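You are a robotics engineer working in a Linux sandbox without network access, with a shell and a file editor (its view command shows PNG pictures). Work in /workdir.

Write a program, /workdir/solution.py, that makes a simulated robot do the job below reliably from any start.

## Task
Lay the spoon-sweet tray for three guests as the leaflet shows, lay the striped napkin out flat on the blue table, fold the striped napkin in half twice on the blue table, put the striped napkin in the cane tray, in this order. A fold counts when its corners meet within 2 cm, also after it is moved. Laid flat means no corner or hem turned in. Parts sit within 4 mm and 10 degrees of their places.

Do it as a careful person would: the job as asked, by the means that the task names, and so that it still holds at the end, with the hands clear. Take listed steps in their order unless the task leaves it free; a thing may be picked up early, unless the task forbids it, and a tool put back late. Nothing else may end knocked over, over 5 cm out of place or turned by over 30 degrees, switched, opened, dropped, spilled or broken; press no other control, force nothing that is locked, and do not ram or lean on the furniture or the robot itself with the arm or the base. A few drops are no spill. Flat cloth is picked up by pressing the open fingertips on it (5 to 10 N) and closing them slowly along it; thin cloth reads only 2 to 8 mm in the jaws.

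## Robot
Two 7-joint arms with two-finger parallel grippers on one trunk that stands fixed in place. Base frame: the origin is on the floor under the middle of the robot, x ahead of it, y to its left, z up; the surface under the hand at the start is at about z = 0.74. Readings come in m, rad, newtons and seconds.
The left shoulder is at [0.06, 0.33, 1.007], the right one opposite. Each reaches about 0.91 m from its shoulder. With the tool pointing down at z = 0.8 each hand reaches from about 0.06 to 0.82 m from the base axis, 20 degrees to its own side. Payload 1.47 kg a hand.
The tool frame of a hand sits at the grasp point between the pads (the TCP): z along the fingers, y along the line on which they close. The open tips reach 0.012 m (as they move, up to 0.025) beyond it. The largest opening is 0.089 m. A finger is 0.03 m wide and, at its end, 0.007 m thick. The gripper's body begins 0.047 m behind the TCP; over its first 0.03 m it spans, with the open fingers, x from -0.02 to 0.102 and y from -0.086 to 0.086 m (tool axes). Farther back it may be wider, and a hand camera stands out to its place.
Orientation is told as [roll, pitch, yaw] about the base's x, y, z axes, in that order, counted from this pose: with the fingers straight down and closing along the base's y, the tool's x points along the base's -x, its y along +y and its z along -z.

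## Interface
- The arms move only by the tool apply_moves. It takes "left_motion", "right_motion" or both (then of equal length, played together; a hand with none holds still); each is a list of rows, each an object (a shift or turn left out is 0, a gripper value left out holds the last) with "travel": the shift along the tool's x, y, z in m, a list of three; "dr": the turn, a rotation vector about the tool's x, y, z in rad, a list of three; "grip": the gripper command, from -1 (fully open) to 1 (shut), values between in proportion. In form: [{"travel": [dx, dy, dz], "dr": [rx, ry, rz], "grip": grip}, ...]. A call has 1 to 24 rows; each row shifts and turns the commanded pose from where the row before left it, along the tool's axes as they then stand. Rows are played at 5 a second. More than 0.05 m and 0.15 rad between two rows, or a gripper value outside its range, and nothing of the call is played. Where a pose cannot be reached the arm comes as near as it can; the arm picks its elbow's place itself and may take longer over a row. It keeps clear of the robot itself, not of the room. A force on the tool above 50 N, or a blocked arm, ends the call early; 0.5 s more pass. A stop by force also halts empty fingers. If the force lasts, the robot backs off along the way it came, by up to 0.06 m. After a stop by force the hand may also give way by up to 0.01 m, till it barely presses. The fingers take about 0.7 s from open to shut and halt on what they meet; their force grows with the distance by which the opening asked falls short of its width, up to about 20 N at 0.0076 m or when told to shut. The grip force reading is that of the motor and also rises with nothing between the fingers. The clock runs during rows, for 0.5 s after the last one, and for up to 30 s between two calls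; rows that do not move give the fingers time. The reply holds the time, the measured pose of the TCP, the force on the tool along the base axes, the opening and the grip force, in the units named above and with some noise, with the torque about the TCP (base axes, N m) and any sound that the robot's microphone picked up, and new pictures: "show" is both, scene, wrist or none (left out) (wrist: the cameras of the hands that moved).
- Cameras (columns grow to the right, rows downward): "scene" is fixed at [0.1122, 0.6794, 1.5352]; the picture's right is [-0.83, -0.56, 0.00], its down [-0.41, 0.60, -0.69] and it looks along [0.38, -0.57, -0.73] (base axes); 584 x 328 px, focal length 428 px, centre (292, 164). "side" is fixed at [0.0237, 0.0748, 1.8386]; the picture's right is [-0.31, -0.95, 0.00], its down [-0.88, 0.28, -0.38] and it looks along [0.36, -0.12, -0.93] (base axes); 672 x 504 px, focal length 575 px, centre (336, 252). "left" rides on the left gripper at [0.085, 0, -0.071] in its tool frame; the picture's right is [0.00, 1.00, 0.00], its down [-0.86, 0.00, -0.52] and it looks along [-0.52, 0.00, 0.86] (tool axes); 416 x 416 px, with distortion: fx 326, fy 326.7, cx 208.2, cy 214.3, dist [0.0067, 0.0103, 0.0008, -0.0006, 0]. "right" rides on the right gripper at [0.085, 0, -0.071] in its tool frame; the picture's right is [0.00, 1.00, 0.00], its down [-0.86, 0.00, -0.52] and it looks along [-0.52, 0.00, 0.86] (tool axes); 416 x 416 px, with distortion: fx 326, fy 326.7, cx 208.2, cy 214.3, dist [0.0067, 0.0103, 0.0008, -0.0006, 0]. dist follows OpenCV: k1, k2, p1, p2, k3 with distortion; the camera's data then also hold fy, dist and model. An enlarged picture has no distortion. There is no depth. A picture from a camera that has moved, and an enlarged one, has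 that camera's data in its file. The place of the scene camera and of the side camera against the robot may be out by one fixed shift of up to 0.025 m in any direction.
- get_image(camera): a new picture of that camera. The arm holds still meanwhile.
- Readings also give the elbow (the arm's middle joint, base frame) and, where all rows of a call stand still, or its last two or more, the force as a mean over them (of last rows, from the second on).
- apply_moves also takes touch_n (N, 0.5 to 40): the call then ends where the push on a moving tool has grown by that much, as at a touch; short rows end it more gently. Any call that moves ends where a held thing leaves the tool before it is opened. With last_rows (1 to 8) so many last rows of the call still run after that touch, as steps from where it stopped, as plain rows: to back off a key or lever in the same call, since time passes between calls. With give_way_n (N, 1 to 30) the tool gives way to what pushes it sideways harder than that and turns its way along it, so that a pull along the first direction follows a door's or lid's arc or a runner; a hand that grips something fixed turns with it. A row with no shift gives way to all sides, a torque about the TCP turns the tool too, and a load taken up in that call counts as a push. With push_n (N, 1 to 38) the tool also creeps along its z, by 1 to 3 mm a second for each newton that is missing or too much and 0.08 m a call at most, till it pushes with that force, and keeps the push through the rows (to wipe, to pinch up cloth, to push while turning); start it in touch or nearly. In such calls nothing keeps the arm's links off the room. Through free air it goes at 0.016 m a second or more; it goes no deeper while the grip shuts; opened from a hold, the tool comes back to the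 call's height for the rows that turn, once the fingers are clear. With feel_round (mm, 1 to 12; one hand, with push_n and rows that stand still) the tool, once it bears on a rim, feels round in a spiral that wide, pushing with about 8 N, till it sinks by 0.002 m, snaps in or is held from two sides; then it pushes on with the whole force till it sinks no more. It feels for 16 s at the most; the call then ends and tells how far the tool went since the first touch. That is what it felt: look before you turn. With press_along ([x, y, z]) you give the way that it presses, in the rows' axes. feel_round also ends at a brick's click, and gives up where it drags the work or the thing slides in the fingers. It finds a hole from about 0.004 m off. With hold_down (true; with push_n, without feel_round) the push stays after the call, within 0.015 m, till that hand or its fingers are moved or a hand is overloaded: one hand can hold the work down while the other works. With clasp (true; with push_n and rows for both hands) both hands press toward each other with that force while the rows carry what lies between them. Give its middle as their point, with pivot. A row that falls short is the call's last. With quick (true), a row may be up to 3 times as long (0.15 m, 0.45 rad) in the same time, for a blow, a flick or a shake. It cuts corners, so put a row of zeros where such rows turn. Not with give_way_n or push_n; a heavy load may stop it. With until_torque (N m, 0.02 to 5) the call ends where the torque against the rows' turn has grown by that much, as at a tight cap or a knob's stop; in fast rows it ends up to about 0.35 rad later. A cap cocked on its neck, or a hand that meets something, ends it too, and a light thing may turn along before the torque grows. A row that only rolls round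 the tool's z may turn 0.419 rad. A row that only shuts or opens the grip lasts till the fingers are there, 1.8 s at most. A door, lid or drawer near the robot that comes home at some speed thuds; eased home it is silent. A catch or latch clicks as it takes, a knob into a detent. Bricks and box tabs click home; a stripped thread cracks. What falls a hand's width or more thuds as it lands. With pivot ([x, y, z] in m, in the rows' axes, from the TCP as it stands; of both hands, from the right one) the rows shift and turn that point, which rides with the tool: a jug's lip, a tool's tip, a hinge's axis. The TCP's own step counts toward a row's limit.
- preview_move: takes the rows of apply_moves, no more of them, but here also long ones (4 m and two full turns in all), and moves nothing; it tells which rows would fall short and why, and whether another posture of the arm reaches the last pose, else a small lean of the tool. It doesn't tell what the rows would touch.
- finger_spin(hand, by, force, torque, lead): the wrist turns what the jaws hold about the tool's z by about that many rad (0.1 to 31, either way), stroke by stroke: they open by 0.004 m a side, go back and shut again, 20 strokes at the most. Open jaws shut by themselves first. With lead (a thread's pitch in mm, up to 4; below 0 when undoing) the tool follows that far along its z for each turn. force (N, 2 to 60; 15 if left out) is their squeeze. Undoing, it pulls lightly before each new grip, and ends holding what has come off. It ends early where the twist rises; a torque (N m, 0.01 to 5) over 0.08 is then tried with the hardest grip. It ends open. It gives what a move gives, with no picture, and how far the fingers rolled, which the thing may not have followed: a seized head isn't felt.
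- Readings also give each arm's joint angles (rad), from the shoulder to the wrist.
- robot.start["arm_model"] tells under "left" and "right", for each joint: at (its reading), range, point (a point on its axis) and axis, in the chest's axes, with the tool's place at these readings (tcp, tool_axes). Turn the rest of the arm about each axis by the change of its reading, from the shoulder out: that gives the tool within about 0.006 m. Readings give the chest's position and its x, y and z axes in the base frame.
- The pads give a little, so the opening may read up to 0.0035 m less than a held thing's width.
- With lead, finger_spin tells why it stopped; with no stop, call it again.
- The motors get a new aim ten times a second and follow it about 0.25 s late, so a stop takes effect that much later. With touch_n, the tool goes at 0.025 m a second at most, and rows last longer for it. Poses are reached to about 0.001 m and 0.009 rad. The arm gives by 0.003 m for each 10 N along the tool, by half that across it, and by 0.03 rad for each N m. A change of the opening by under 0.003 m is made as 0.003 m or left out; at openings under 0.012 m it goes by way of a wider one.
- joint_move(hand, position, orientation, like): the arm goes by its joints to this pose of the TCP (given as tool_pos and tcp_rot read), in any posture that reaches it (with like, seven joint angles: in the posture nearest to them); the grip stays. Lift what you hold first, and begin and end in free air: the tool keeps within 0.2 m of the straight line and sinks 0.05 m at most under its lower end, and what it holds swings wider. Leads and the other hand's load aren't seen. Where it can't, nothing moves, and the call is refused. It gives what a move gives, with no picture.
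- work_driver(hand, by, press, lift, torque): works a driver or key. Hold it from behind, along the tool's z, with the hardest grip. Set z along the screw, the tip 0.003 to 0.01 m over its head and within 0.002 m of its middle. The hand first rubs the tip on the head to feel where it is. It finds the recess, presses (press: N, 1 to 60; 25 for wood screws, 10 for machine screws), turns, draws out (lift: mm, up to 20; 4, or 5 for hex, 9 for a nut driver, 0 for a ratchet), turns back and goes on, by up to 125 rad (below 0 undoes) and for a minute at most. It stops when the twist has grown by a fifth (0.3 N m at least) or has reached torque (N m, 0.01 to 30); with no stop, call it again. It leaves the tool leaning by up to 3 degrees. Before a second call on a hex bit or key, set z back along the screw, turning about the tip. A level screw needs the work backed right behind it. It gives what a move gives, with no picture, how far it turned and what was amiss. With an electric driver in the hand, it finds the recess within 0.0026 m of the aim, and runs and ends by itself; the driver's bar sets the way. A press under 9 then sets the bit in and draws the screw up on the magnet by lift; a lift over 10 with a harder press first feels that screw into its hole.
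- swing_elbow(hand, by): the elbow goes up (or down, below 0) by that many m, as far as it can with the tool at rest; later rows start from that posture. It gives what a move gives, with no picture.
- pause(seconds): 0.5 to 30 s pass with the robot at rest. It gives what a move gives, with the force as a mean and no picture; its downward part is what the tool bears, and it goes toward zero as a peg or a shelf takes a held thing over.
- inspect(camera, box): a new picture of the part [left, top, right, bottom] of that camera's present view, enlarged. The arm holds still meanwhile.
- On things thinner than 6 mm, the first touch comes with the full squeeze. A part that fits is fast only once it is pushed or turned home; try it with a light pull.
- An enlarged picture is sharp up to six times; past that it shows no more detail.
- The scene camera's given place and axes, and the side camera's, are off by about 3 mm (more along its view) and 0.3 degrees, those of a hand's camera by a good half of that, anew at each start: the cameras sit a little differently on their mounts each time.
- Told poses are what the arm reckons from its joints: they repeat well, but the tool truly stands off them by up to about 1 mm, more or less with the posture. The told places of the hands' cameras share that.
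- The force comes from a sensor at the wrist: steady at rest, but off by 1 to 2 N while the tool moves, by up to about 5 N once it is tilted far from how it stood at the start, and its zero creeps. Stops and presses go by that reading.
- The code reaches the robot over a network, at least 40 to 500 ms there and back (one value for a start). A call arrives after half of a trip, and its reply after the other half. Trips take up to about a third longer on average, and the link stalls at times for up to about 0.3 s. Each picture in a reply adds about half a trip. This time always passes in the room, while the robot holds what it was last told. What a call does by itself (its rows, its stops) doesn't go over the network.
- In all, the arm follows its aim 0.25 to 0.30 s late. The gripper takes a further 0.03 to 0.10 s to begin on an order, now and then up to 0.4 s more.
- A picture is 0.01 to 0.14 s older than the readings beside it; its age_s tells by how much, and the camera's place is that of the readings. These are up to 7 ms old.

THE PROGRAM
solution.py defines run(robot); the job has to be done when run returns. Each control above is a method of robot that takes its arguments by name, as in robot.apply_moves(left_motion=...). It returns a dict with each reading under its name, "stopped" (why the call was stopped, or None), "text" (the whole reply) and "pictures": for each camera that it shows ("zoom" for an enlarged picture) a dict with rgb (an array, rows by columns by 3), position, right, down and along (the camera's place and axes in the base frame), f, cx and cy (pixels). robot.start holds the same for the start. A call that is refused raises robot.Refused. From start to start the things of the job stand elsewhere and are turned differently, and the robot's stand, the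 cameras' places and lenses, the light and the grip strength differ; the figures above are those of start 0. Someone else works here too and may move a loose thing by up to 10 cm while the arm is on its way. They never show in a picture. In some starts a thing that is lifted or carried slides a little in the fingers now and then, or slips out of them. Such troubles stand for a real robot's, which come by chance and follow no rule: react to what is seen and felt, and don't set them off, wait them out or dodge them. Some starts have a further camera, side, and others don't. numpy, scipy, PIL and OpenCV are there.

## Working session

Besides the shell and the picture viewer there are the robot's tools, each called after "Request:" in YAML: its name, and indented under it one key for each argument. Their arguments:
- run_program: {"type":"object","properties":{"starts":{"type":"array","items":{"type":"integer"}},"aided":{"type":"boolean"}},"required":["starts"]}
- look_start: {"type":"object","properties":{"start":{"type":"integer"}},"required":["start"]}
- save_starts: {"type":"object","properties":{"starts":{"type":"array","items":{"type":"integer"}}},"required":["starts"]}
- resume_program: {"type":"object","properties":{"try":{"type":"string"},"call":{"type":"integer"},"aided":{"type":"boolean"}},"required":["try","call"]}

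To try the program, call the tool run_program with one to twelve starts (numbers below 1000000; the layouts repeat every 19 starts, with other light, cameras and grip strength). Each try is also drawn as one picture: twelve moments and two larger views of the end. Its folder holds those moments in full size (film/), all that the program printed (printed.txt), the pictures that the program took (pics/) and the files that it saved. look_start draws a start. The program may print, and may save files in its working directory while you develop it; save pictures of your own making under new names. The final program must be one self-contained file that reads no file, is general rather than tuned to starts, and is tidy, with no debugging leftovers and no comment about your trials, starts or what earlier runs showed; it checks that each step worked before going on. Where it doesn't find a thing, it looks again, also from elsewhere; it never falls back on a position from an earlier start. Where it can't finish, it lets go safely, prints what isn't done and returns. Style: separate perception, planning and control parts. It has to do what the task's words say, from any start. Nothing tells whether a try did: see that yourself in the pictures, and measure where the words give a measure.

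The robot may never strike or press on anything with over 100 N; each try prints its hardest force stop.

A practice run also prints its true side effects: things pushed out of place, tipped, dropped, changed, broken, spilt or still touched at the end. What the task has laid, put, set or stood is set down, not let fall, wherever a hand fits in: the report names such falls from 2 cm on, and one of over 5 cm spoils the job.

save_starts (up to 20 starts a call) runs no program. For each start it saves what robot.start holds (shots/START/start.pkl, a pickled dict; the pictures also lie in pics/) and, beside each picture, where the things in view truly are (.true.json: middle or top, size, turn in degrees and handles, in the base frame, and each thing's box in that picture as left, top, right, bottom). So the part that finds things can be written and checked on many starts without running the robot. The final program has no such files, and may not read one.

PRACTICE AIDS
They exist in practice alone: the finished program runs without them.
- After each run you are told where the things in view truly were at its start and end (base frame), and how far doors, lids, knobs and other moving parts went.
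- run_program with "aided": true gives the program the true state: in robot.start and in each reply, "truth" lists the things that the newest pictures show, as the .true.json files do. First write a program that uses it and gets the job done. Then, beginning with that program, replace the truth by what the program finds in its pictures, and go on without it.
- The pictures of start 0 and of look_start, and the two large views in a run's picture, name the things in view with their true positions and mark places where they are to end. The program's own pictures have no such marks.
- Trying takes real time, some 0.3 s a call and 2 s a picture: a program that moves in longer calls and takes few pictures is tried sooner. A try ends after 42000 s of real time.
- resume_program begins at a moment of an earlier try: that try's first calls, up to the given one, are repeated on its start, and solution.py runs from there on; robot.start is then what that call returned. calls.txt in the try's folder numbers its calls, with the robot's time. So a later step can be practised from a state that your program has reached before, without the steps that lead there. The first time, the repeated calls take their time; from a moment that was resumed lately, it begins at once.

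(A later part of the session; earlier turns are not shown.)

```bash
cd /workdir/dev; cat p3b_napkin.py
```

```text
FINGERTIP = patch(np.linspace(-0.014, 0.014, 15), np.linspace(0.0005, 0.0065, 4))
STOW_OPENING = 0.06
PRESS_OPENING = 0.07
WIPE_OPENINGS = np.linspace(0.01, 0.066, 12)
TIP_LENGTH = 0.025
LEAN = 0.5
SCOOP_YAW, SCOOP_LEAN, SCOOP_OPENING, OVERHANG = 0.45, 0.9, 0.085, 0.044
BITES = (0.016, 0.023, 0.032)
HALF_DIAGONAL = NAPKIN_SIDE / 4 * np.sqrt(2)
HANGING_DIAGONAL = 0.166


@dataclass
class Style:
    """A way to pinch: a light push well inside the edge takes the top layer alone, a firm one takes all.
    `cover` is the share of each fingertip that lies on the cloth; `turn` turns the jaws from across a hem to along it."""
    opening: float
    push: float
    cover: float = 1.0
    inset: float = 0.0
    turn: float = 0.0


PLAIN = Style(0.038, 6, 0.55)
OTHER_STYLES = [Style(0.038, 3, inset=0.004), Style(0.038, 4, 0.5, turn=np.pi / 2), PLAIN,
                Style(0.044, 3, inset=0.025), Style(0.05, 7, inset=0.012)]
FOLD_STYLES = [Style(0.037, 7, inset=0.008), Style(0.044, 8, inset=0.008)]
CLAMP_OPENING, WIDER_TO_SPREAD = 0.064, 0.016
FOUR_LAYERS = (0.00235, 0.006)
CLAMPS = [(0.9, 0.026), (0.5, 0.016), (0.9, 0.026), (0.68, 0.02)]


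def plan_site(table, solids):
    """Where the napkin can lie flat with room round it and in reach of both hands."""
    ground, grid = Grid((0.05, -0.75), (0.95, 0.55), 0.002), Grid((0.3, -0.5), (0.7, 0.3), 0.004)
    free = 0.01 - table.gap(ground.xy)
    for solid in solids:
        free = np.minimum(free, solid.gap(ground.xy) - 0.2 * np.clip(solid.lift + solid.kind.height - 0.04, 0, 0.12))
    steps, best = np.linspace(-0.5, 0.5, 14) * NAPKIN_SIDE, None
    for yaw in np.arange(-0.4, 0.7, 0.05):
        site = Thing(NAPKIN, np.zeros(2), yaw)
        room = ground.read(free, grid.xy[:, :, None] + site.outward(patch(steps, steps))).min(-1)
        reach = np.ones(grid.shape)
        for hand, end in itertools.product(HANDS, (-1, 1)):
            out = np.linalg.norm(grid.xy + site.outward((end * 0.13, SIDE[hand] * 0.12)) - SHOULDER[hand][:2], axis=-1)
            reach = np.minimum(reach, np.minimum(0.70 - out, out - 0.24))
        merit = np.minimum(room, 0.03) + 0.05 * room + 0.2 * np.minimum(reach, 0.1) + np.minimum(reach, 0.02) - 0.02 * abs(yaw)
        cell = np.unravel_index(merit.argmax(), grid.shape)
        if best is None or merit[cell] > best[0]:
            best = merit[cell], Thing(NAPKIN, grid.xy[cell], yaw)
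    return best[1]


def overview_pose(hand, spot, distance, turn=0.0):
    """A pose that looks straight down on a spot, or at a slant where that is out of reach."""
    yaw = bearing(spot - SHOULDER[hand][:2]) + np.pi + turn
    poses = [viewing_pose(lifted(spot, 0), distance, yaw, slant, 0.1) for slant in (0.1, 0.0, 0.2, -0.1, 0.3, -0.2, -0.35)]
    return max(poses, key=lambda pose: min(reach_margin(hand, pose), 0.02))


def grazing_pose(corner, sight, solids):
    """The right hand's pose that looks at a corner from low over the napkin."""
    poses = [viewing_pose(lifted(corner, 0), distance, sight, 1.2, row) for distance in (0.27, 0.24) for row in (-0.3, -0.42, -0.15)]
    return max(poses, key=lambda pose: min(room_alone("right", pose), clearance([pose], hand_points(MAX_OPENING), solids)[0], 0.02))


def plan_pivot(site, solids):
    """The spot near the site where the napkin has room to turn round."""
    spots = site.xy + patch(*[np.arange(-0.08, 0.081, 0.004)] * 2)
    room = np.min([solid.gap(spots) for solid in solids], 0) - NAPKIN_SIDE / np.sqrt(2)
    return spots[(np.minimum(room, 0.012) - 0.1 * np.linalg.norm(spots - site.xy, axis=1)).argmax()]


def folding_place(site):
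    """Where the napkin is to lie between its folds: near its site, and well before the right shoulder."""
    return np.array([site.xy[0] - 0.02, np.clip(site.xy[1], -0.24, -0.17)])


def near_edge(table, y):
    """The point of the table's near edge at a y."""
    track = patch(np.arange(0, 0.7, 0.001), y)
    return track[np.argmax(table.gap(track) < 0)]


def has_drop(table):
    """Whether cloth can hang down between the table and the robot's stand."""
    return near_edge(table, -0.2)[0] > STAND_FRONT + 0.055


def scooping_place(table):
    """The point of the table's edge, beside the robot's stand, where a finger can get under the folded napkin."""
    return near_edge(table, STAND_END - 0.08)


def way_out(table):
    """The places, one after the other, by which the folded napkin's middle gets past the right shoulder
    until its open corner juts out over the table's edge."""
    edge = scooping_place(table)
    x = max(edge[0] + 0.075, 0.32)
    return [np.array([x + 0.01, -0.27]), np.array([x, -0.42]), edge + (HALF_DIAGONAL + 0.004 - OVERHANG) * heading(SCOOP_YAW)]


def plan_shift(basket, site, pivot, table, solids):
    """The shortest way to slide the cane tray well clear of where the napkin is to lie, to turn, and to go out by."""
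    shifts = [length * heading(angle) for length in np.arange(0, 0.45, 0.01) for angle in np.arange(-2.4, 0.8, 0.1)]
    stops = way_out(table)
    lane = np.vstack(np.linspace(stops[:-1], stops[1:], 6))

    def room(shift):
        halfway, end = (Thing(BASKET, basket.xy + part * shift, basket.yaw) for part in (0.5, 1.0))
        edge = np.vstack([halfway.corners(), end.corners()])
        return min(site.gap(end.corners()).min() - 0.07, end.gap(pivot) - NAPKIN_SIDE / np.sqrt(2) - 0.02,
                   end.gap(lane).min() - HALF_DIAGONAL - 0.02, 2 * (0.03 - table.gap(edge).max()),
                   0.66 - dist(end.xy, SHOULDER["right"][:2]), *(solid.gap(edge).min() - 0.01 for solid in solids), 0.0)

    return max(shifts, key=room)


def rim_grasp(basket, shift, solids, stripes):
    """The pose with the jaws astride a wall of the cane tray that is best in reach before and after a shift,
    and clear of the napkin if that lies inside."""
    def merit(pose):
        ends = [pose, pose.moved(shift)]
        return (min(*(reach_margin("right", end) for end in ends), 0.04) - 0.03 * abs(unit(pose.xy - basket.xy) @ turn2(np.pi / 2) @ unit(shift))
                + min(clearance(ends, hand_points(0.03), solids).min(), 0.02) + (min(stripes.gap(pose.xy), 0.03) if stripes else 0))

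    return max((Pose(lifted(basket.xy + 0.092 * heading(wall), 0.037), wall + turn)
                for wall in basket.yaw + np.arange(4) * np.pi / 2 for turn in (-np.pi / 2, np.pi / 2)), key=merit)


def fingertips_at(hand, xy, height, yaw, lean):
    """The pose with the shut fingertips at a point, leaning along the arm as far as its reach asks for."""
    out, best = unit(xy - SHOULDER[hand][:2]), None
    for extra in sorted(np.linspace(-0.7, 0.7, 15), key=abs) if height > 0.03 else (0.0,):
        pose = Pose([0, 0, 0], yaw, lean + extra * out)
        pose = pose.at(lifted(xy, height) - TIP_LENGTH * pose.R[:, 2])
        margin = reach_margin(hand, pose)
        if best is None or margin > best[0]:
            best = margin, pose
        if margin > 0.008:
            break
    return best[1]


@dataclass
class Line:
    """The level line between the hands' fingertips. Its yaw is the way ahead, with the left hand on the left;
    `tilt` leans the fingers that way, and `splay` toward each other. A line without span is one hand's place."""
    middle: np.ndarray
    yaw: float
    span: float
    height: float = 0.0
    tilt: float = 0.0
    splay: float = 0.0

    @staticmethod
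    def between(left, right):
        return Line((left + right) / 2, bearing(left - right) - np.pi / 2, dist(left, right))

    def end(self, hand):
        return self.middle + SIDE[hand] * self.span / 2 * heading(self.yaw + np.pi / 2)

    def moved(self, ahead, height, tilt=0.0):
        return replace(self, middle=self.middle + ahead * heading(self.yaw), height=height, tilt=tilt)

    def lean(self, hand):
        return turn2(self.yaw) @ (self.tilt, -SIDE[hand] * self.splay)

    def pose(self, hand, turn):
        return fingertips_at(hand, self.end(hand), self.height, self.yaw + turn, self.lean(hand))


def hoist(first, last):
    """Lines that lead from the table up to where the cloth hangs, rising before they go across."""
    return [replace(first, middle=first.middle + (last.middle - first.middle) * t ** 1.5, yaw=first.yaw + (last.yaw - first.yaw) * t ** 1.5,
                    height=first.height + (last.height - first.height) * np.sin(t * np.pi / 2), tilt=last.tilt * t ** 1.5)
            for t in np.linspace(0, 1, 7)[1:]]


def touching_down(last, way, length, run, dip=0.008):
    """The two lines between which hanging cloth first touches the table, while it is already on its way."""
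    lower = last.moved(-way * (length - dip + run - 0.007), length - dip)
    return [lower.moved(-way * 2.3 * (dip + 0.014), length + 0.014), lower]


def drape(last, way, length, run, dip=0.008):
    """Lines along which cloth of a length, hanging from the hands, is drawn onto the table in the way ahead (1)
    or back (-1), and is drawn on by `run` to straighten it."""
    return touching_down(last, way, length, run, dip) + [
        last.moved(-way * 0.035, 0.035, last.tilt), last.moved(0, last.height + 0.012, last.tilt), last]


def over_edge(table, last, length, aside=0.0):
    """Lines along which cloth of a length is lowered beyond the table's near edge and drawn up over it.
    Its hem then never meets the table end on, and what was bent under is pulled straight.
    Where only a slot is left between the table and the robot's stand, the hem is dipped into that."""
    yaw = last.yaw + wrap(table.yaw - last.yaw, np.pi / 2)
    track = last.middle - np.outer(np.arange(0, 0.6, 0.002), heading((yaw + last.yaw) / 2 + aside))
    edge, radius = replace(last, middle=track[np.argmax(table.gap(track) > 0)], yaw=yaw), length - 0.035
    if has_drop(table):
        entry, steps = edge, ((-0.025, 0.02), (-0.025, -0.035))
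    else:
        entry = replace(edge, middle=np.array([STAND_FRONT + 0.009, last.span / 2 - 0.14]))
        steps = ((-0.036, 0.025), (-0.021, -0.008), (-0.001, -0.03), (0.035, -0.04))
    return [*(entry.moved(ahead, length + up, -LEAN) for ahead, up in steps),
            *(edge.moved(radius * np.sin(angle), radius * np.cos(angle), -LEAN) for angle in (0.4, 0.9)),
            last.moved(-0.035, 0.035, last.tilt), last.moved(0, last.height + 0.012, last.tilt), last]


def room_along(lines, solids):
    """The least distance from the solids of cloth that hangs or trails from a row of lines."""
    across = np.array([np.linspace(line.end("left"), line.end("right"), 10) for line in lines])
    return min(solid.gap(np.linspace(across[:-1], across[1:], 8)).min() for solid in solids)


def room_to_land(lines, solids):
    """The room that cloth has on the last stretch of its way, and before that, where it may brush the fork block."""
    return min(room_along(lines[-5:], solids), room_along(lines, [solid for solid in solids if solid.kind is not BLOCK]) + 0.025)


@dataclass
class Pinch:
    """Where open jaws press on the cloth, and how the hand moves while they shut."""
    xy: np.ndarray
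    closing: np.ndarray
    style: Style
    shift: np.ndarray = (0.0, 0.0)
    lean: np.ndarray = (0.0, 0.0)

    def pose(self, hand):
        return fingertips_at(hand, self.xy, 0.0, bearing(self.closing) + np.pi / 2, np.array(self.lean))

    def shift_to_open(self, hand, pose, wider):
        """How the hand moves from a pose while the jaws open again, wider than they were at first."""
        return -turn2(pose.yaw - self.pose(hand).yaw) @ self.shift * (1 + wider / self.style.opening)


def pinch_near(cloth, xy, closing, style):
    """The spot nearest to a point at which both open fingertips lie on the cloth."""
    spots = xy + patch(*[np.arange(-0.07, 0.07, 0.0015)] * 2)
    axes = np.array([turn2(np.pi / 2) @ closing, closing])
    tips = [spots[:, None] + side * (FINGERTIP + (0, style.opening / 2)) @ axes for side in (-1, 1)]
    covered = np.min([(cloth.grid.read(cloth.inside, tip) > style.inset).mean(1) for tip in tips], 0)
    return spots[(np.linalg.norm(spots - xy, axis=1) + np.maximum(style.cover - covered, 0)).argmin()]


@dataclass
class Carry:
    """Cloth is pinched, taken up along some lines and laid down along others; `turns` are the tools' yaws on a line."""
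    pinches: dict
    turns: dict
    up: list
    down: list
    margin: float

    def start_pose(self, hand):
        return self.pinches[hand].pose(hand)

    def poses(self, lines):
        return {hand: [line.pose(hand, turn) for line in lines] for hand, turn in self.turns.items()}


def plan_carry(pinches, first, up, down, solids):
    """Turns each tool the way round that leaves the most room to its joints, to the things about and to the other arm."""
    options, best = {hand: [] for hand in pinches}, None
    for (hand, pinch), sign in itertools.product(pinches.items(), (1, -1)):
        pinch = replace(pinch, closing=sign * pinch.closing)
        turn = bearing(pinch.closing) + np.pi / 2 - first.yaw
        poses = [pinch.pose(hand)] + [line.pose(hand, turn) for line in up + down]
        twists = np.array([arm_posture(hand, pose)[2] for pose in poses])
        swept = poses[:1] + [a.mix(b, t) for a, b in zip(poses, poses[1:]) for t in np.arange(1, 0, -0.03 / max(dist(a.p, b.p), 0.03))]
        swept.append(poses[0].moved(pinch.shift))
        opened = poses[-1].moved(pinch.shift_to_open(hand, poses[-1], WIDER_TO_SPREAD))
        margin = min(*(reach_margin(hand, pose) for pose in poses), 2 - np.abs(np.diff(twists)).max(initial=0),
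                     clearance(swept, hand_points(pinch.style.opening), solids).min() + 0.005,
                     clearance([opened], hand_points(pinch.style.opening + WIDER_TO_SPREAD), solids)[0] + 0.003)
        options[hand].append((pinch, turn, poses, margin, np.abs(twists - np.pi).max()))
    for choice in itertools.product(*options.values()):
        chosen, turns, tracks, margins, twists = zip(*choice)
        apart = [arms_apart(dict(zip(pinches, poses))) - 0.004 for poses in zip(*tracks) if len(poses) == 2]
        margin = min([*margins, *apart])
        merit = min(margin, 0.015) - 0.001 * sum(twists)
        if best is None or merit > best[0]:
            best = merit, Carry(dict(zip(pinches, chosen)), dict(zip(pinches, turns)), up, down, margin)
    return best[1]


def plan_tug(cloth, tip, style, hanging, site, solids):
    """One hand draws a tip of the napkin across its site: low over the table, or with a length of it hanging."""
    across = turn2(np.pi / 2) @ tip.outward
    pinch, carries = Pinch(pinch_near(cloth, tip.xy, across, replace(style, cover=style.cover ** 2)), across, style), []
    first = Line(pinch.xy, bearing(tip.outward), 0.0)
    for swing, radius in itertools.product((1.1, 1.4, 0.7, 1.8, 0.0, -0.7, -1.4, -1.8, 2.4, -2.4), (0.14, 0.1)):
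        last = Line(site.xy + radius * heading(first.yaw + swing), first.yaw + (1 if hanging else 0.6) * swing, 0.0, 0.006)
        down = drape(last, 1, hanging, 0.0) if hanging else [replace(last, height=0.025), last]
        up = hoist(first, down[0]) if hanging else [replace(first, height=0.025)]
        carries.append(plan_carry({"right": pinch}, first, up, down, solids))
        if hanging:
            carries[-1].margin = min(carries[-1].margin, 0.3 * (room_along(down, solids) - 0.03))
        if carries[-1].margin > 0.008:
            break
    return max(carries, key=lambda carry: carry.margin)


def hem_pinches(cloth, hem, style):
    """Pinches that plough up the ends of a hem, the line that the hands then hold,
    the way ahead (1) or back (-1) that leads out of the napkin, and how much of it will hang."""
    way, pinches = -np.sign((cloth.centre - hem.middle) @ heading(hem.yaw)), {}
    for hand in HANDS:
        inward = -way * heading(hem.yaw + way * SIDE[hand] * style.turn)
        pinches[hand] = Pinch(pinch_near(cloth, hem.end(hand), inward, style), inward, style, inward * style.opening / 2)
    first = Line.between(*(pinches[hand].xy + pinches[hand].shift for hand in HANDS))
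    return pinches, first, way, NAPKIN_SIDE - style.opening * np.cos(style.turn) - style.inset - 0.005


def plan_spreading(cloth, left, right, style, site, table, solids):
    """Both hands take two tips, let the napkin hang from them, and draw it onto its site:
    over the table's edge if they hold its far side."""
    (pinches, first, way, hanging), carries = hem_pinches(cloth, Line.between(left.xy, right.xy), style), []
    last = Line(site.outward((way * (hanging - NAPKIN_SIDE / 2), 0)), first.yaw + wrap(site.yaw - first.yaw), first.span, 0.004)
    landings = [over_edge(table, last, hanging, aside) for aside in (0.0, -0.2, 0.2) if way > 0]
    landings += [drape(replace(last, middle=last.middle + aside * heading(last.yaw + np.pi / 2)), way, hanging, run)
                 for run, aside in ((0.04, 0.0), (0.02, 0.0), (0.0, 0.0), (0.0, 0.025))]
    for down in landings:
        widest = [replace(line, span=NAPKIN_SIDE + 0.006) for line in down]
        carries.append(plan_carry(pinches, first, hoist(first, down[0]), widest, solids))
        if down[0].tilt:
            carries[-1].margin = min(carries[-1].margin, room_to_land(widest, solids))
        if carries[-1].margin > (0.002 if down[0].tilt else 0.008):
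            break
    return max(carries, key=lambda carry: carry.margin)


@dataclass
class Stroke:
    """The poses through which one hand goes while its fingertips press on the napkin."""
    hand: str
    poses: list
    margin: float


def plan_wipe(flaw, solids):
    """As the jaws open, one finger keeps pressing on its spot and the other skims outward over a flaw."""
    anchor, wipes = lifted(flaw.xy - max(0.073, 2 * flaw.depth + 0.025) * flaw.outward, 0.001), []
    for hand, side in itertools.product(HANDS[::-1], (1, -1)):
        poses = []
        for opening in WIPE_OPENINGS:
            lean = flaw.outward * np.arcsin(0.0016 / (opening + 0.007))
            pose = Pose([0, 0, 0], bearing(side * flaw.outward) - np.pi / 2, lean)
            poses.append(pose.at(anchor - pose.R @ (0.0, -side * (opening / 2 + 0.007), tip_length(opening))))
        margin = min(*(room_alone(hand, pose.moved(up=up)) for pose in poses[::len(poses) - 1] for up in (0.0, 0.05)),
                     *(clearance([pose], hand_points(opening), solids)[0] for pose, opening in zip(poses, WIPE_OPENINGS)))
        wipes.append(Stroke(hand, poses, margin))
    return max(wipes, key=lambda wipe: min(wipe.margin, 0.01))


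def plan_sliding(stops, table, solids):
    """Open jaws press on the napkin's middle and take it through stops, each a place and the turn up to there."""
    strokes = []
    for hand, yaw in itertools.product(HANDS[::-1], np.arange(8) * np.pi / 4):
        poses = [Pose(lifted(xy, tip_length(PRESS_OPENING)), yaw + turned) for xy, turned in stops]
        twists = np.array([arm_posture(hand, pose)[2] for pose in poses])
        fingertips = poses[-1].xy + np.vstack([side * (FINGERTIP + (0, PRESS_OPENING / 2)) for side in (-1, 1)]) @ turn2(poses[-1].yaw).T
        strokes.append(Stroke(hand, poses, min(*(room_alone(hand, pose) for pose in poses), 2 - np.abs(np.diff(twists)).max(),
                                               clearance(poses, hand_points(PRESS_OPENING), solids).min(),
                                               0.005 - table.gap(fingertips).max())))
    return max(strokes, key=lambda stroke: min(stroke.margin, 0.02))


def turning_at(xy, turn):
    """Stops that turn the napkin on the spot."""
    return [(xy, turn * part) for part in np.linspace(0, 1, 8)]


def edge_merit(cloth, a, b):
    """How likely two tips are the ends of one of the napkin's hems."""
    length, ahead = dist(a.xy, b.xy), turn2(np.pi / 2) @ unit(b.xy - a.xy)
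    across = (cloth.outline - a.xy) @ ahead
    beyond = min(across.max(), -across.min())
    if length < 0.12:
        return -np.inf
    return (sum(tip.likeness + 0.5 * min(tip.turn, 1.4) for tip in (a, b)) - 25 * beyond
            - (20 if cloth.share > 0.8 else 6) * max(NAPKIN_SIDE - 0.005 - length, 0) - 30 * max(length - NAPKIN_SIDE - 0.012, 0))


def is_among(tip, spots):
    return any(dist(tip.xy, spot) < 0.07 for spot in spots)


def choose_tug(cloth, shunned, first):
    """The tip to draw out with one hand: at first the one nearest to the robot, later a true corner at none of the shunned spots."""
    return max(cloth.tips(), key=lambda tip: min(tip.turn, 1.0) + 2 * tip.likeness * (not first) - is_among(tip, shunned)
               - (8 if first else 3) * dist(tip.xy, (0.2, 0.0)))


def choose_spreading(cloth, shunned, stuck, style, site, table, solids):
    """The carry by the likeliest hem that both hands reach, rather one that ends at none of the shunned spots,
    least of all at two if the work is stuck; and the turn of the napkin that would bring a much better hem to the front."""
    def merit(pair):
        old = [is_among(tip, shunned) for tip in pair]
        return edge_merit(cloth, *pair) - 0.3 * sum(old) - 3 * (stuck and all(old))

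    pairs = sorted((pair for pair in itertools.permutations(cloth.tips(), 2) if merit(pair) > -0.5), key=merit, reverse=True)
    if not pairs:
        return None, 0.0
    best = Line.between(*(tip.xy for tip in pairs[0]))
    turn = wrap(site.yaw - best.yaw - np.pi * ((cloth.centre - best.middle) @ heading(best.yaw) < 0))
    gain = 0.25 if cloth.share > 0.7 else 2.0
    for left, right in pairs:
        if abs(wrap(Line.between(left.xy, right.xy).yaw - site.yaw)) < 2.1:
            carry = plan_spreading(cloth, left, right, style, site, table, solids)
            note('EDGE', left, right, merit((left, right)), carry.margin, 'best', merit(pairs[0]))
            if carry.margin > -0.002:
                return carry, turn * (merit(pairs[0]) > merit((left, right)) + gain)
    return None, turn * (merit(pairs[0]) > gain - 0.5)


def plan_flip(cloth, flaw, site, solids):
    """Both hands let the napkin hang by a hem far from a flaw, lay its lower part down on its face,
    and the rest back over that."""
    corners, carries = cloth.corners(), []
    hems = [Line.between(corners[k], corners[k - step]) for k in range(4) for step in (1, 3)]
    for hem, shift in itertools.product(hems, patch((0.0, -0.04, 0.04), (0.02, -0.01))):
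        if dist(hem.middle, flaw.xy) > 0.22 and abs(wrap(hem.yaw - site.yaw)) < 2.2:
            pinches, first, way, hanging = hem_pinches(cloth, replace(hem, span=hem.span - 0.008), PLAIN)
            middle, upper = Line(site.outward(shift), first.yaw + wrap(site.yaw - first.yaw), first.span), hanging - 0.17
            turning = middle.moved(-way * 0.115, upper + 0.004)
            down = touching_down(turning.moved(-way * upper, 0), -way, hanging, 0.04) + [
                turning, middle.moved(-way * 0.03, 0.03), middle.moved(0, 0.018), middle.moved(0, 0.008)]
            carries.append(plan_carry(pinches, first, hoist(first, down[0]), down, solids))
            if carries[-1].margin > 0.006:
                break
    return max(carries, key=lambda carry: carry.margin, default=None)


def fold_pinches(line, style):
    return {hand: Pinch(line.end(hand), heading(line.yaw), style, lean=line.lean(hand)) for hand in HANDS}


def held_line(line, style):
    """The stretch of a middle line that the fingertips hold; over a short one the hands lean apart."""
    return replace(line, span=line.span - 2 * style.inset, splay=0.06 * (line.span < 0.75 * NAPKIN_SIDE))


def middle_lines(cloth):
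    """The lines that the napkin can be folded along, each both ways round, with the length of the halves."""
    corners = cloth.frame()
    middles = (corners + np.roll(corners, -1, 0)) / 2
    lines = [(Line.between(middles[k], middles[k - 2]), dist(middles[k - 1], middles[k - 3]) / 2) for k in range(4)]
    return [(line, length) for line, length in lines if line.span < 2.4 * length]


def plan_fold(cloth, folds, site, table, solids):
    """Both hands pinch up the ends of the middle line that faces the robot best, let the halves hang together,
    and draw them onto the table: over its edge where there is room for that."""
    style, best = FOLD_STYLES[folds], None
    line, length = min(middle_lines(cloth), key=lambda option: abs(wrap(option[0].yaw - 0.2)))
    first, hanging = held_line(line, style), length - style.opening / 2
    options = itertools.product((True, False), (0.0, 0.25, 0.5), patch(np.arange(-0.09, 0.07, 0.03), np.arange(-0.06, 0.1, 0.03)))
    for by_edge, yaw, shift in sorted(options, key=lambda option: (not option[0], 2 * option[1] + 10 * np.linalg.norm(option[2]))):
        middle = Line(folding_place(site) + shift, first.yaw + wrap(yaw - first.yaw), first.span - 0.003, splay=first.splay)
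        half = Thing(Kind("napkin", (length / 2, first.span / 2 + style.inset), 0.0, 0.0), middle.middle, middle.yaw)
        last = middle.moved(hanging - length / 2, 0.008, -LEAN)
        down = over_edge(table, last, hanging) if by_edge else drape(last, 1, hanging, 0.02)
        raised = replace(first, height=hanging + 0.055)
        up = [raised, *hoist(raised, replace(down[0], height=raised.height))[1::2]]
        margin = min(-table.gap(half.corners()).max() - 0.01, room_to_land(up[1:] + down, solids) - 0.015,
                     *(solid.gap(half.corners()).min() - 0.01 for solid in solids))
        if best and margin <= best.margin:
            continue
        carry = plan_carry(fold_pinches(first, style), first, up, down, solids)
        carry.margin = min(carry.margin, margin)
        if best is None or carry.margin > best.margin:
            best = carry
        if best.margin > 0.003:
            break
    return best


def ridge_pose(carry, bound, hand, share, height):
    """A hand's pose at a share of the way along a middle line, counted from the end that the bound hand holds.
    The hands lean apart."""
    start, end = (carry.pinches[each].xy for each in sorted(HANDS, key=lambda each: each != bound))
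    lean = (0.4 if hand == bound else -0.12 - 0.3 * (0.9 - share)) * unit(end - start)
    return replace(carry.pinches[hand], xy=start + share * (end - start), lean=lean).pose(hand).moved(up=height)


def narrowed(line, bound, span):
    """The line with the other hand brought nearer to the bound one."""
    return replace(line, middle=line.end(bound) + span / 2 * unit(line.middle - line.end(bound)), span=span,
                   splay=line.splay + 2 * max(0.105 - span, 0))


def scoop_pose(point, yaw, lean, opening=0.0):
    """The pose with the jaws one over the other, the lower fingertip at a point, and the fingers leaning the way of `yaw`."""
    pose = Pose([0, 0, 0], yaw + np.pi / 2, lean * heading(yaw))
    return pose.at(point - pose.R @ (0.0, opening / 2, tip_length(opening)))


def plan_scoop(edge, bite):
    """The way of the lower fingertip: down outside of a corner that juts out over a point of the table's edge,
    in under it, and up with a length `bite` of it."""
    return [lifted(edge - out * heading(SCOOP_YAW), height) for out, height in
            ((0.066, 0.07), (0.066, -0.045), (0.015, -0.045), (0.018, -0.012), (OVERHANG - bite, 0.006))]


def plan_hoisting(grip, length):
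    """Poses that lift a length of cloth by its corner without drawing it over the table's edge."""
    ahead = np.append(heading(SCOOP_YAW), 0.0)
    return [scoop_pose(grip + length * ((1 - np.cos(angle)) * ahead + (np.sin(angle) + 0.1 * angle ** 2) * UP),
                       SCOOP_YAW, SCOOP_LEAN * (1 - angle / 2)) for angle in np.linspace(0.3, 1.5, 5)]


def plan_stowing(length, basket, solids):
    """The napkin, hanging by its open corner, is laid on a corner of the cane tray's rim and drawn in along the diagonal."""
    strokes = []
    for yaw in basket.yaw + (np.arange(4) + 0.5) * np.pi / 2:
        ahead = np.append(heading(yaw), 0.0)
        rim, middle = lifted(basket.xy, basket.kind.height) + 0.126 * ahead, lifted(basket.xy, 0.0)
        poses = [scoop_pose(rim + 0.012 * ahead + (length + up) * UP, yaw, 0.2) for up in (0.025, -0.012)]
        poses += [scoop_pose(rim + (length - 0.012) * (np.cos(angle) * UP - np.sin(angle) * ahead), yaw, 0.2 + 0.4 * angle)
                  for angle in (0.4, 0.8, 1.2)]
        poses += [scoop_pose(middle - (length - HALF_DIAGONAL - short) * ahead + height * UP, yaw, 0.75)
                  for short, height in ((0.018, 0.04), (0.004, 0.02))]
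        twists = np.array([arm_posture("right", pose)[2] for pose in poses])
        strokes.append(Stroke("right", poses, min(*(room_alone("right", pose) for pose in poses), 2 - np.abs(np.diff(twists)).max(),
                                                  clearance(poses, hand_points(0.0), solids).min())))
    return max(strokes, key=lambda stroke: min(stroke.margin, 0.03) - 0.003 * abs(wrap(stroke.poses[0].yaw - np.pi / 2 - SCOOP_YAW)))


def plan_fetching(stripes, basket, site, solids):
    """One hand lifts the napkin out of the cane tray by any part, and draws it onto its site."""
    xy = basket.outward(np.clip(basket.inward(stripes.xy), -0.04, 0.04))
    first = Line(xy, bearing(site.xy - xy), 0.0)
    down = drape(Line(site.xy + 0.08 * heading(first.yaw), first.yaw, 0.0, 0.006), 1, 0.18, 0.0)
    pinch = Pinch(xy, heading(basket.yaw), Style(0.05, 10))
    return plan_carry({"right": pinch}, first, [replace(first, height=0.25)], down, [solid for solid in solids if solid is not basket])
```

```bash
cd /workdir/dev; cat p1_geometry.py p2b_napkin.py; cat xl.py xt.py xk.py p9_run.py build.py
```

```text
"""Lays the spoon-sweet tray, then spreads, folds and stows the striped napkin."""
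import copy
import itertools
from dataclasses import dataclass, field, replace

import cv2
import numpy as np
from scipy import ndimage, optimize
from scipy.spatial.transform import Rotation

# ======================================================================================
# Geometry
# ======================================================================================

TABLE_Z = 0.74
HANDS = ("left", "right")
SIDE = {"left": 1, "right": -1}
SHOULDER = {"left": np.array([0.06, 0.33, 1.007]), "right": np.array([0.06, -0.33, 1.007])}
STAND_FRONT, STAND_END = 0.162, -0.465
TOOL_DOWN = np.diag([-1.0, 1.0, -1.0])
CAMERA_AT = np.array([0.085, 0.0, -0.071])
CAMERA_PITCH = 0.543
MAX_OPENING = 0.0887
UP = np.array([0.0, 0.0, 1.0])


class Trouble(Exception):
    """A step that cannot be completed."""


def wrap(angle, period=2 * np.pi):
    return (angle + period / 2) % period - period / 2


def unit(v):
    v = np.asarray(v, float)
    return v / max(np.linalg.norm(v), 1e-12)


def heading(angle):
    return np.array([np.cos(angle), np.sin(angle)])


def bearing(v):
    return float(np.arctan2(v[1], v[0]))


def turn2(angle):
    c, s = np.cos(angle), np.sin(angle)
    return np.array([[c, -s], [s, c]])


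def dist(a, b):
    return float(np.linalg.norm(np.asarray(a, float) - np.asarray(b, float)))


def patch(xs, ys):
    return np.array(list(itertools.product(np.atleast_1d(xs), np.atleast_1d(ys))))


def lifted(xy, height):
    """Table points raised to a height over the table top."""
    xy = np.asarray(xy, float)[..., :2]
    z = np.broadcast_to(TABLE_Z + np.asarray(height, float), xy.shape[:-1])
    return np.concatenate([xy, z[..., None]], -1)


def rotation(vector):
    return cv2.Rodrigues(np.asarray(vector, float))[0]


class Pose:
    """A tool pose: place, turn about the vertical, and the way the fingers lean from straight down."""

    def __init__(self, p, yaw=0.0, lean=(0.0, 0.0)):
        self.p, self.yaw, self.lean = np.array(p, float), float(yaw), np.array(lean, float)
        self.R = rotation([self.lean[1], -self.lean[0], 0.0]) @ rotation([0.0, 0.0, self.yaw]) @ TOOL_DOWN

    @staticmethod
    def from_axes(p, R, near_yaw):
        z = R[:, 2]
        lean = unit(z[:2]) * np.arctan2(np.hypot(z[0], z[1]), -z[2])
        upright = rotation([lean[1], -lean[0], 0.0]).T @ R @ TOOL_DOWN
        return Pose(p, near_yaw + wrap(bearing(upright[:, 0]) - near_yaw), lean)

    @property
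    def xy(self):
        return self.p[:2]

    @property
    def height(self):
        return self.p[2] - TABLE_Z

    def at(self, p):
        return Pose(p, self.yaw, self.lean)

    def moved(self, xy=(0.0, 0.0), up=0.0):
        return self.at(self.p + [xy[0], xy[1], up])

    def at_height(self, height):
        return self.at(lifted(self.p, height))

    def mix(self, other, t):
        return Pose(self.p + (other.p - self.p) * t, self.yaw + (other.yaw - self.yaw) * t,
                    self.lean + (other.lean - self.lean) * t)


def arm_links(hand, pose):
    """With the elbow up: the wrist's place from the shoulder, and the ways of the forearm and of the link after it."""
    z = pose.R[:, 2]
    flange = pose.p - 0.247 * z - SHOULDER[hand]
    out = unit([flange[0], flange[1], 0.0])
    link = unit(out - (out @ z) * z)
    for _ in range(4):
        wrist = flange - 0.076 * link
        span = np.linalg.norm(wrist)
        ahead = wrist / span
        upward = unit(UP - ahead[2] * ahead)
        dip = np.arccos(np.clip((0.3512 ** 2 + span ** 2 - 0.2977 ** 2) / (2 * 0.3512 * span), -1, 1)) + 0.2225
        forearm = np.cos(dip) * ahead - np.sin(dip) * upward
        link = unit(forearm - (forearm @ z) * z)
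    return wrist, forearm, link


def arm_posture(hand, pose):
    """The distance from shoulder to wrist, the wrist's bend, and the tool's turn on the wrist."""
    wrist, forearm, link = arm_links(hand, pose)
    bend = np.arccos(np.clip(forearm @ pose.R[:, 2], -1, 1)) * np.sign(link[:2] @ wrist[:2])
    turn = np.arctan2(link @ -pose.R[:, 1], link @ -pose.R[:, 0]) % (2 * np.pi)
    return np.linalg.norm(wrist), bend, turn


def arms_apart(poses):
    """The room between the two arms, from the shoulders to the hands' cameras."""
    points, radii = [], np.array([0.115, 0.1, 0.09] + [0.055] * 7 + [0.05, 0.045, 0.025])
    for hand in HANDS:
        pose, (wrist, forearm, _) = poses[hand], arm_links(hand, poses[hand])
        points.append(np.vstack([SHOULDER[hand] + np.outer((0.0, 0.33, 0.66), wrist - 0.28 * forearm),
                                 SHOULDER[hand] + wrist - np.outer((0.28, 0.21, 0.14, 0.07, 0.0), forearm),
                                 pose.p - np.outer((0.247, 0.18, 0.12, 0.07), pose.R[:, 2]), pose.p + pose.R @ CAMERA_AT]))
    return (np.linalg.norm(points[0][:, None] - points[1], axis=-1) - radii[:, None] - radii).min()


def reach_margin(hand, pose):
    """Positive where the arm takes the pose with room to spare; roughly in metres."""
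    span, bend, turn = arm_posture(hand, pose)
    return min(0.638 - span, span - 0.165, 0.1 * (bend - 0.2), 0.1 * (np.pi - 0.2 - abs(turn - np.pi)))


def wound(hand, pose):
    """The same pose, with its yaw counted on the branch that the wrist's last joint can follow."""
    ahead = bearing(pose.p - 0.2 * pose.R[:, 2] - SHOULDER[hand])
    near = ahead + arm_posture(hand, pose)[2]
    return Pose(pose.p, near + wrap(pose.yaw - near), pose.lean)


def viewing_pose(target, distance, yaw, slant, row=0.0):
    """The tool pose whose camera sees a point from that distance, `slant` off the vertical toward `yaw`,
    `row` rad above the picture's middle."""
    pose = Pose([0, 0, 0], yaw, heading(yaw) * (slant + row - CAMERA_PITCH))
    sight = np.append(heading(yaw) * np.sin(slant), -np.cos(slant))
    return pose.at(np.asarray(target, float) - distance * sight - pose.R @ CAMERA_AT)


def tip_length(opening):
    """How far the fingertips reach beyond the TCP."""
    return float(np.interp(opening, [0.0, 0.02, 0.04, 0.05, 0.062, 0.075, MAX_OPENING],
                           [0.0248, 0.025, 0.024, 0.0228, 0.0208, 0.0175, 0.012]))


NAPKIN_SIDE = 0.27
NAPKIN = Kind("napkin", (NAPKIN_SIDE / 2, NAPKIN_SIDE / 2), 0.0, 0.002, period=np.pi / 2)
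SHORTEST_SIDES = np.array([(0.264, 0.264), (0.122, 0.255), (0.12, 0.12)])
LONGEST_SIDES = np.array([(0.29, 0.29), (0.15, 0.292), (0.152, 0.158)])
DEEPEST_FLAWS = (0.0068, 0.016, 0.016)
STRIPE_FROM_HEM = {True: 0.0445, False: 0.032}
REDNESS = np.array([1.0, -1.0, 0.0])


def is_cloth(colour):
    return colour @ WARMTH > 0.3


@dataclass
class Tip:
    """A place where the napkin's outline juts out: the way it points, the angle that the outline turns by,
    and how much it looks like one of the napkin's own corners."""
    xy: np.ndarray
    outward: np.ndarray
    turn: float
    likeness: float


@dataclass
class Flaw:
    """A place on the napkin's proper outline, and how far inside of it the cloth ends."""
    xy: np.ndarray
    outward: np.ndarray
    depth: float


class Cloth:
    """The napkin as views from above show it: the patch of warm colour on the table that has the most red in it."""

    def __init__(self, views, grid, scene):
        self.grid, self.view = grid, views[0]
        in_picture = colour_field(views, grid, 0.001, lambda colour: 1) > 0
        views = [view.without(scene.solids()) for view in views]
        warm = colour_field(views, grid, 0.001, is_cloth) * (scene.table.gap(grid.xy) < -0.002)
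        self.red = colour_field(views, grid, 0.001, lambda colour: np.clip((colour @ REDNESS - 0.5) / 0.4, 0, 1))
        labels, count = ndimage.label(ndimage.binary_opening(warm > 0.5, iterations=2))
        reds = ndimage.sum_labels(self.red, labels, np.arange(1, count + 2))
        self.mask = ndimage.binary_fill_holes(labels == reds.argmax() + 1)
        self.share = self.mask.sum() * (grid.cell / NAPKIN_SIDE) ** 2
        self.found = self.share > 0.08
        self.whole = self.found and in_picture[ndimage.binary_dilation(self.mask, iterations=3)].all()
        self.inside = (ndimage.distance_transform_edt(self.mask) - ndimage.distance_transform_edt(~self.mask)) * grid.cell
        if self.found:
            self.centre = grid.xy[self.mask].mean(0)
            self.outline = grid.xy[self.mask & ~ndimage.binary_erosion(self.mask)]

    def box(self):
        return box_round(self.outline)

    def corners(self):
        """The outline's four outermost points, counterclockwise."""
        ways = heading(self.box().yaw + (np.arange(4) + 0.5) * np.pi / 2)
        return self.outline[(self.outline @ ways).argmax(0)]

    def corners_toward(self, way):
        """The two corners of the side that faces a way."""
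        return sorted(self.corners(), key=lambda corner: corner @ heading(way))[2:]

    def tips(self):
        """The places that stay outermost over a wide range of directions, counterclockwise."""
        ways = heading(np.arange(120) * np.pi / 60)
        outermost, tips = self.outline[(self.outline @ ways).argmax(0)], []
        close = np.linalg.norm(outermost[:, None] - outermost, axis=-1) < 0.008
        while close.sum(1).max() >= 8:
            group = close[close.sum(1).argmax()].copy()
            outward = unit(ways[:, group].sum(1))
            xy = self.outline[(self.outline @ outward).argmax()]
            tips.append(Tip(xy, outward, group.sum() * np.pi / 60, self.corner_likeness(xy)))
            close[group] = close[:, group] = False
        return sorted(tips, key=lambda tip: bearing(tip.outward))

    def corner_likeness(self, xy):
        """How well two hems at a right angle, with the first stripe at its proper distance, fit at a point."""
        spots = xy + patch((-0.002, 0, 0.002), (-0.002, 0, 0.002))
        angles, short, best = np.arange(0, 2 * np.pi, 0.06), np.linspace(0.003, 0.024, 6), 0.0
        cloth, red = self.mask.astype(np.float32), self.red
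        for red_hem, mirror in itertools.product((True, False), (1, -1)):
            stripe = STRIPE_FROM_HEM[red_hem]
            long = np.linspace(0.003, stripe + 0.005, 10)
            tests = [(1 - cloth, patch(short - 0.004, (-0.003, -0.007))), (1 - cloth, patch((-0.003, -0.007), long - 0.004)),
                     (cloth, patch(short, 0.002)), (cloth, patch(0.002, long)),
                     (cloth - red, patch(short[:4], np.linspace(0.008, stripe - 0.01, 4))),
                     (red, patch(short[:4], (stripe - 0.003, stripe + 0.003))),
                     (0.3 + 0.7 * red if red_hem else 1 - red, patch(short, 0.0015))]
            axes = np.stack([heading(angles).T, mirror * heading(angles + np.pi / 2).T], 1)
            shares = [self.grid.read(layer, spots[:, None, None] + points @ axes).mean(-1) for layer, points in tests]
            best = max(best, np.prod(shares, 0).max())
        return best

    def frame(self):
        """The points where straight lines along the four sides meet."""
        corners, lines = self.corners(), []
        for a, b in zip(corners, np.roll(corners, -1, 0)):
            along, across = ((self.outline - a) @ turn2(bearing(b - a))).T
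            on_side = (np.abs(along - dist(a, b) / 2) < 0.43 * dist(a, b) + 0.002) & (np.abs(across) < 0.05)
            along, across = np.append(along[on_side], (0, 1e-3 + dist(a, b))), np.append(across[on_side], (0, 0))
            slope, offset = 0.0, np.median(across)
            for _ in range(6):
                slope, offset = np.polyfit(along, across, 1, w=1 / np.hypot(1, (across - slope * along - offset) / 0.002))
            normal = turn2(bearing(b - a)) @ (-slope, 1)
            lines.append((*normal, normal @ a + offset))
        pairs = [np.array([lines[k - 1], lines[k]]) for k in range(4)]
        return np.array([np.linalg.lstsq(pair[:, :2], pair[:, 2], rcond=None)[0] for pair in pairs])

    def flaw(self):
        """The place where the napkin falls shortest of its frame."""
        frame = self.frame()
        spots = np.vstack(np.linspace(frame, np.roll(frame, 1, 0), 40))
        worst = spots[self.grid.read(self.inside, spots).argmin()]
        ranges = np.linalg.norm(self.outline - worst, axis=1)
        near = self.outline[ranges < 1.15 * ranges.min() + 1e-4].mean(0)
        return Flaw(worst, unit(unit(worst - near) + unit(worst - self.centre)), -self.grid.read(self.inside, worst))

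    def diagonal(self, about):
        """The way of the diagonal that runs nearest to a given way."""
        return about + wrap(self.box().yaw + np.pi / 4 - about, np.pi / 2)

    def has_size(self, folds, slack=0.0):
        """Whether the sides are as long as those of the napkin folded so many times."""
        framed, outer = (np.sort(np.linalg.norm(four - np.roll(four, 1, 0), axis=1)) for four in (self.frame(), self.corners()))
        return ((framed > SHORTEST_SIDES[folds].repeat(2) - slack).all()
                and (np.maximum(framed, outer) < LONGEST_SIDES[folds].repeat(2) + slack).all())

    def lies_folded(self, folds, slack=0.0):
        """Whether the outline is that of the napkin folded so many times, with no corner or hem turned in."""
        return self.has_size(folds, slack) and self.flaw().depth < DEEPEST_FLAWS[folds] + slack

    def same_as(self, other):
        return other is not None and np.abs(other.grid.read(other.inside, self.outline)).mean() < 0.004

    def jut_in(self, view, scene, corner, sight):
        """How far beyond one of its corners a view from low over the napkin shows cloth: the more, the higher that corner stands."""
        colour, seen = view.without(scene.solids()).sample(lifted(self.grid.xy, 0.001))
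        along, across = np.moveaxis((self.grid.xy - corner) @ turn2(sight), -1, 0)
        near = (np.abs(across) < 0.025) & (np.abs(along) < 0.05) & (scene.table.gap(self.grid.xy) < -0.004)
        labels, _ = ndimage.label(is_cloth(colour) & seen & near)
        shown = np.isin(labels, labels[self.mask & (labels > 0)])
        return along[shown].max(initial=0.0) - along[self.mask & near].max(initial=0.0)

    def agrees_with(self, view, scene):
        """Whether a closer view still shows the napkin's edge where it was."""
        colour, seen = view.without(scene.solids()).sample(lifted(self.grid.xy, 0.001))
        band = seen & (np.abs(np.abs(self.inside) - 0.012) < 0.005) & (scene.table.gap(self.grid.xy) < -0.005)
        return band.sum() < 300 or (is_cloth(colour) == self.mask)[band].mean() > (0.85 if self.share > 0.9 else 0.72)


def edge_error(view, table, near):
    """How much farther out than it is thought to be a view shows the table's edge round a point of it."""
    grid = Grid.around(near, 0.16, 0.001)
    top = ndimage.binary_opening(colour_field([view], grid, 0.0, is_table) > 0.5, iterations=2)
    gap = table.gap(grid.xy)
    outermost = np.where(top & (gap < 0.015), gap, -1.0).max(0)
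    found = outermost[(outermost > -0.012) & (table.gap(grid.xy[-1]) < -0.02)]
    return float(np.median(found)) if len(found) > 30 else 0.0


def stripes_in(view, scene):
    """The smallest rectangle round the napkin's stripes near the cane tray, or None if none lie in that tray."""
    grid = Grid.around(scene.basket.xy, 0.16, 0.001)
    view = view.without([solid for solid in scene.solids() if solid is not scene.basket])
    red = grid.xy[ndimage.binary_opening(colour_field([view], grid, 0.01, lambda colour: colour @ REDNESS > 1.0) > 0.5, iterations=2)]
    if (scene.basket.gap(red) < -0.01).sum() > 200:
        return box_round(red)


def lies_stowed(stripes, basket):
    return (stripes is not None and basket.gap(stripes.corners()).max() < 0.0
            and 0.028 < min(stripes.kind.half) and abs(max(stripes.kind.half) - NAPKIN_SIDE / 4) < 0.011)
def restore(robot, name):
    import os, pickle
    B = Bench(robot); B.arms.rest(); f = '/workdir/dev/state_%s.pk' % name
    if os.path.exists(f):
        st = pickle.load(open(f, 'rb')); B.scene.napkin = st.pop('napkin')
        for k, v in st.items():
            kind = {'table': None, 'tray': TRAY, 'block': BLOCK, 'basket': BASKET, 'leaflet': LEAFLET}[k]
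            setattr(B.scene, k, Thing(kind or Kind('table', v[2], 0, 0), v[0], v[1]))
    else:
        B.survey(); pickle.dump(dict({k: (t.xy, t.yaw, t.kind.half) for k in ('table', 'tray', 'block', 'basket', 'leaflet') for t in [getattr(B.scene, k)]}, napkin=B.scene.napkin), open(f, 'wb'))
    return B
def corners(robot): return np.array([t for t in robot.truth if t['name'] == 'striped napkin'][0]['own_corners'])
def _truth(self, tag):
    r = self.arms.robot; A = self.arms
    tips = np.array([A.pose(h).p + TIP_LENGTH * A.pose(h).R[:, 2] for h in HANDS])
    r.get_image(camera='right')
    t = [t for t in r.truth or [] if t['name'] == 'striped napkin']
    note('STAGE', tag, r.n, str(dict(tips=np.round(tips, 4).tolist(), C=t[0]['own_corners'] if t else None, w=[A.opening(h) for h in HANDS])))
def show(F, tag):
    r = F.arms.robot; r.get_image(camera='right'); p = F.arms.pose('right')
    t = [t for t in r.truth or [] if t['name'] == 'striped napkin']
    if not t: return note('SNAP', tag, r.n, 'unseen')
    C = np.array(t[0]['own_corners']); w = F.arms.opening('right'); D = (C - p.p) @ p.R - (0, w / 2, tip_length(w))
    note('SNAP', tag, r.n, '|'.join('%4.0f %4.0f %4.0f' % tuple(-1000 * d[::-1]) for d in D), 'E%.0f' % (1000 * max(dist(u, v) for u in C for v in C)), 'w%.1f' % (1000 * w))
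_trace, _fold0, _wuf = NapkinFolder.trace, NapkinFolder.fold, NapkinFolder.work_upper_finger
def _fold(self, cloth, folds):
    self.folding = True
    try: _fold0(self, cloth, folds)
    finally: self.folding = False
def _tr(self, carry, lines, speed=0.15):
    if getattr(self, 'folding', 0):
        note('LANDING', {7: "edge", 9: "slot"}.get(len(carry.down), 'table'))
        _trace(self, carry, carry.up, speed); _truth(self, 'H')
        if 0: pass
        else: _trace(self, carry, carry.down, speed)
    else: _trace(self, carry, lines, speed)
def _w(self, opening, rows):
    _wuf(self, opening, rows)
    if not opening: show(self, 'shut')
NapkinFolder.fold, NapkinFolder.trace, NapkinFolder.work_upper_finger = _fold, _tr, _w
# tray testbed: topples the jar and one glass on purpose, twists forks in the jaws, logs the rocking
TOPPLE, TWIST = {}, [0.0, -0.26, 0.0]
_rng = np.random.default_rng(); _count = {}
def truth_of(robot, name): return [t for t in robot.truth or [] if t['name'] == name and 'centre' in t]
_put = TrayLayer.put
def _put2(self, hold, goal):
    k = hold.part.kind.name; _count[k] = _count.get(k, 0) + 1
    if TOPPLE.get(k) == _count[k]:
        arms, hand = self.arms, hold.plan.hand
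        arms.go(hand, arms.pose(hand).moved(up=0.045), speed=0.08)
        spot = bare_spot(hold.part.xy, 0.075, self.scene)
        poses = [Pose(lifted(spot, 0.095), y, s * 0.75 * heading(y)) for y in _rng.uniform(0, 6.3, 12) for s in (-1, 1)]
        p = next((p for p in poses if room_alone(hand, p) > 0.01 and clearance([p], hand_points(0.07), self.scene.solids())[0] > 0.01), poses[0])
        self.bench.travel(hand, p.at_height(0.13), load=hold.outline); arms.go(hand, p.at_height(0.078))
        arms.set_opening([hand], 0.08, rows=3); arms.go(hand, arms.pose(hand).moved(up=0.1)); note('TOPPLED', k)
    return _put(self, hold, goal)
TrayLayer.put = _put2
_gp = grasp_pose
_pick = TrayLayer.pick
def _pick2(self, mark, part, goal):
    global grasp_pose
    def twisted(thing, yaw, tilt):
        import sys
        if thing.kind is FORK and sys._getframe(1).f_code.co_name == 'pick': yaw += TWIST[len(self.scene.forks_in_rack)]
        return _gp(thing, yaw, tilt)
    grasp_pose = twisted
    try: return _pick(self, mark, part, goal)
    finally: grasp_pose = _gp
TrayLayer.pick = _pick2
def forks(self, tag):
    r = self.arms.robot; r.get_image(camera='scene'); tr = truth_of(r, 'serving tray')
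    if not tr: return note('FORKS', tag, 'unseen')
    T = Thing(TRAY, np.array(tr[0]['centre'][:2]), np.radians(tr[0]['yaw']))
    note('FORKS', tag, T.xy, sorted(('x%.0f y%.1f yaw%.0f tilt%d' % (*(1000 * (T.inward(t['centre']) - RACK_AT)), wrap(t['yaw'] - tr[0]['yaw'], 180), t['tilt'])) for t in truth_of(r, 'sweet fork') if T.gap(t['centre']) < 0 and t['centre'][2] < 0.815))
_rf = TrayLayer.rock_fork
def _rock(self, slot): _rf(self, slot); forks(self, 'done')
TrayLayer.rock_fork = _rock
def run(robot):
    B = Bench(robot); B.survey(); T = TrayLayer(B)
    try: T.lay(); note('TRAY DONE', robot.n)
    except Trouble as t: note('TROUBLE', t)
    B.stand_down(); forks(T, 'end')
LIMIT = 72 * 60
TRAY_TOO = True
_view = NapkinFolder.view
def _timed_view(self):
    if _time.time() - _T0 > LIMIT: raise Trouble('time')
    return _view(self)
NapkinFolder.view = _timed_view
_lay = NapkinFolder.lay_in_basket
def _lay2(self):
    _lay(self); self.find_basket(); show(self, 'laid')
NapkinFolder.lay_in_basket = _lay2
def run(robot):
    OPT.update(rounds=90, again=True)
    B = Bench(robot); B.survey()
    if TRAY_TOO:
        T = TrayLayer(B)
        try: T.lay()
        except Trouble as t: note('TROUBLE', t)
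        forks(T, 'end')
    note('TRAY DONE', robot.n, 'edge', near_edge(B.scene.table, -0.2)); robot.tag = 'cloth'
    try: NapkinFolder(B).tidy_away()
    except Trouble as t: note('TROUBLE', t)
    for hand in HANDS: B.park(hand)


def run(robot):
    bench, steps = Bench(robot), ["the tray is not laid", "the napkin is not laid flat, folded and stowed"]
    try:
        bench.survey()
        TrayLayer(bench).lay()
        steps.pop(0)
        NapkinFolder(bench).tidy_away()
    except (Trouble, robot.Refused) as trouble:
        print(f"Not done: {', and '.join(steps)} ({trouble}).")
    finally:
        bench.stand_down()
import sys,glob,re
args=sys.argv[1:]
src=''.join(open(f).read() for f in sorted(glob.glob('/workdir/dev/p[0-9]*.py'),key=lambda f:f.replace('_','0')))
if 'final' in args:
    src=re.sub(r'(?m)^\s*note\(.*\)\n','',src)
else:
    for a in args: src+='\n'+open(a).read()
    src+=open('/workdir/dev/debug.py').read()
open('/workdir/solution.py','w').write(src)
compile(src,'solution.py','exec')
```

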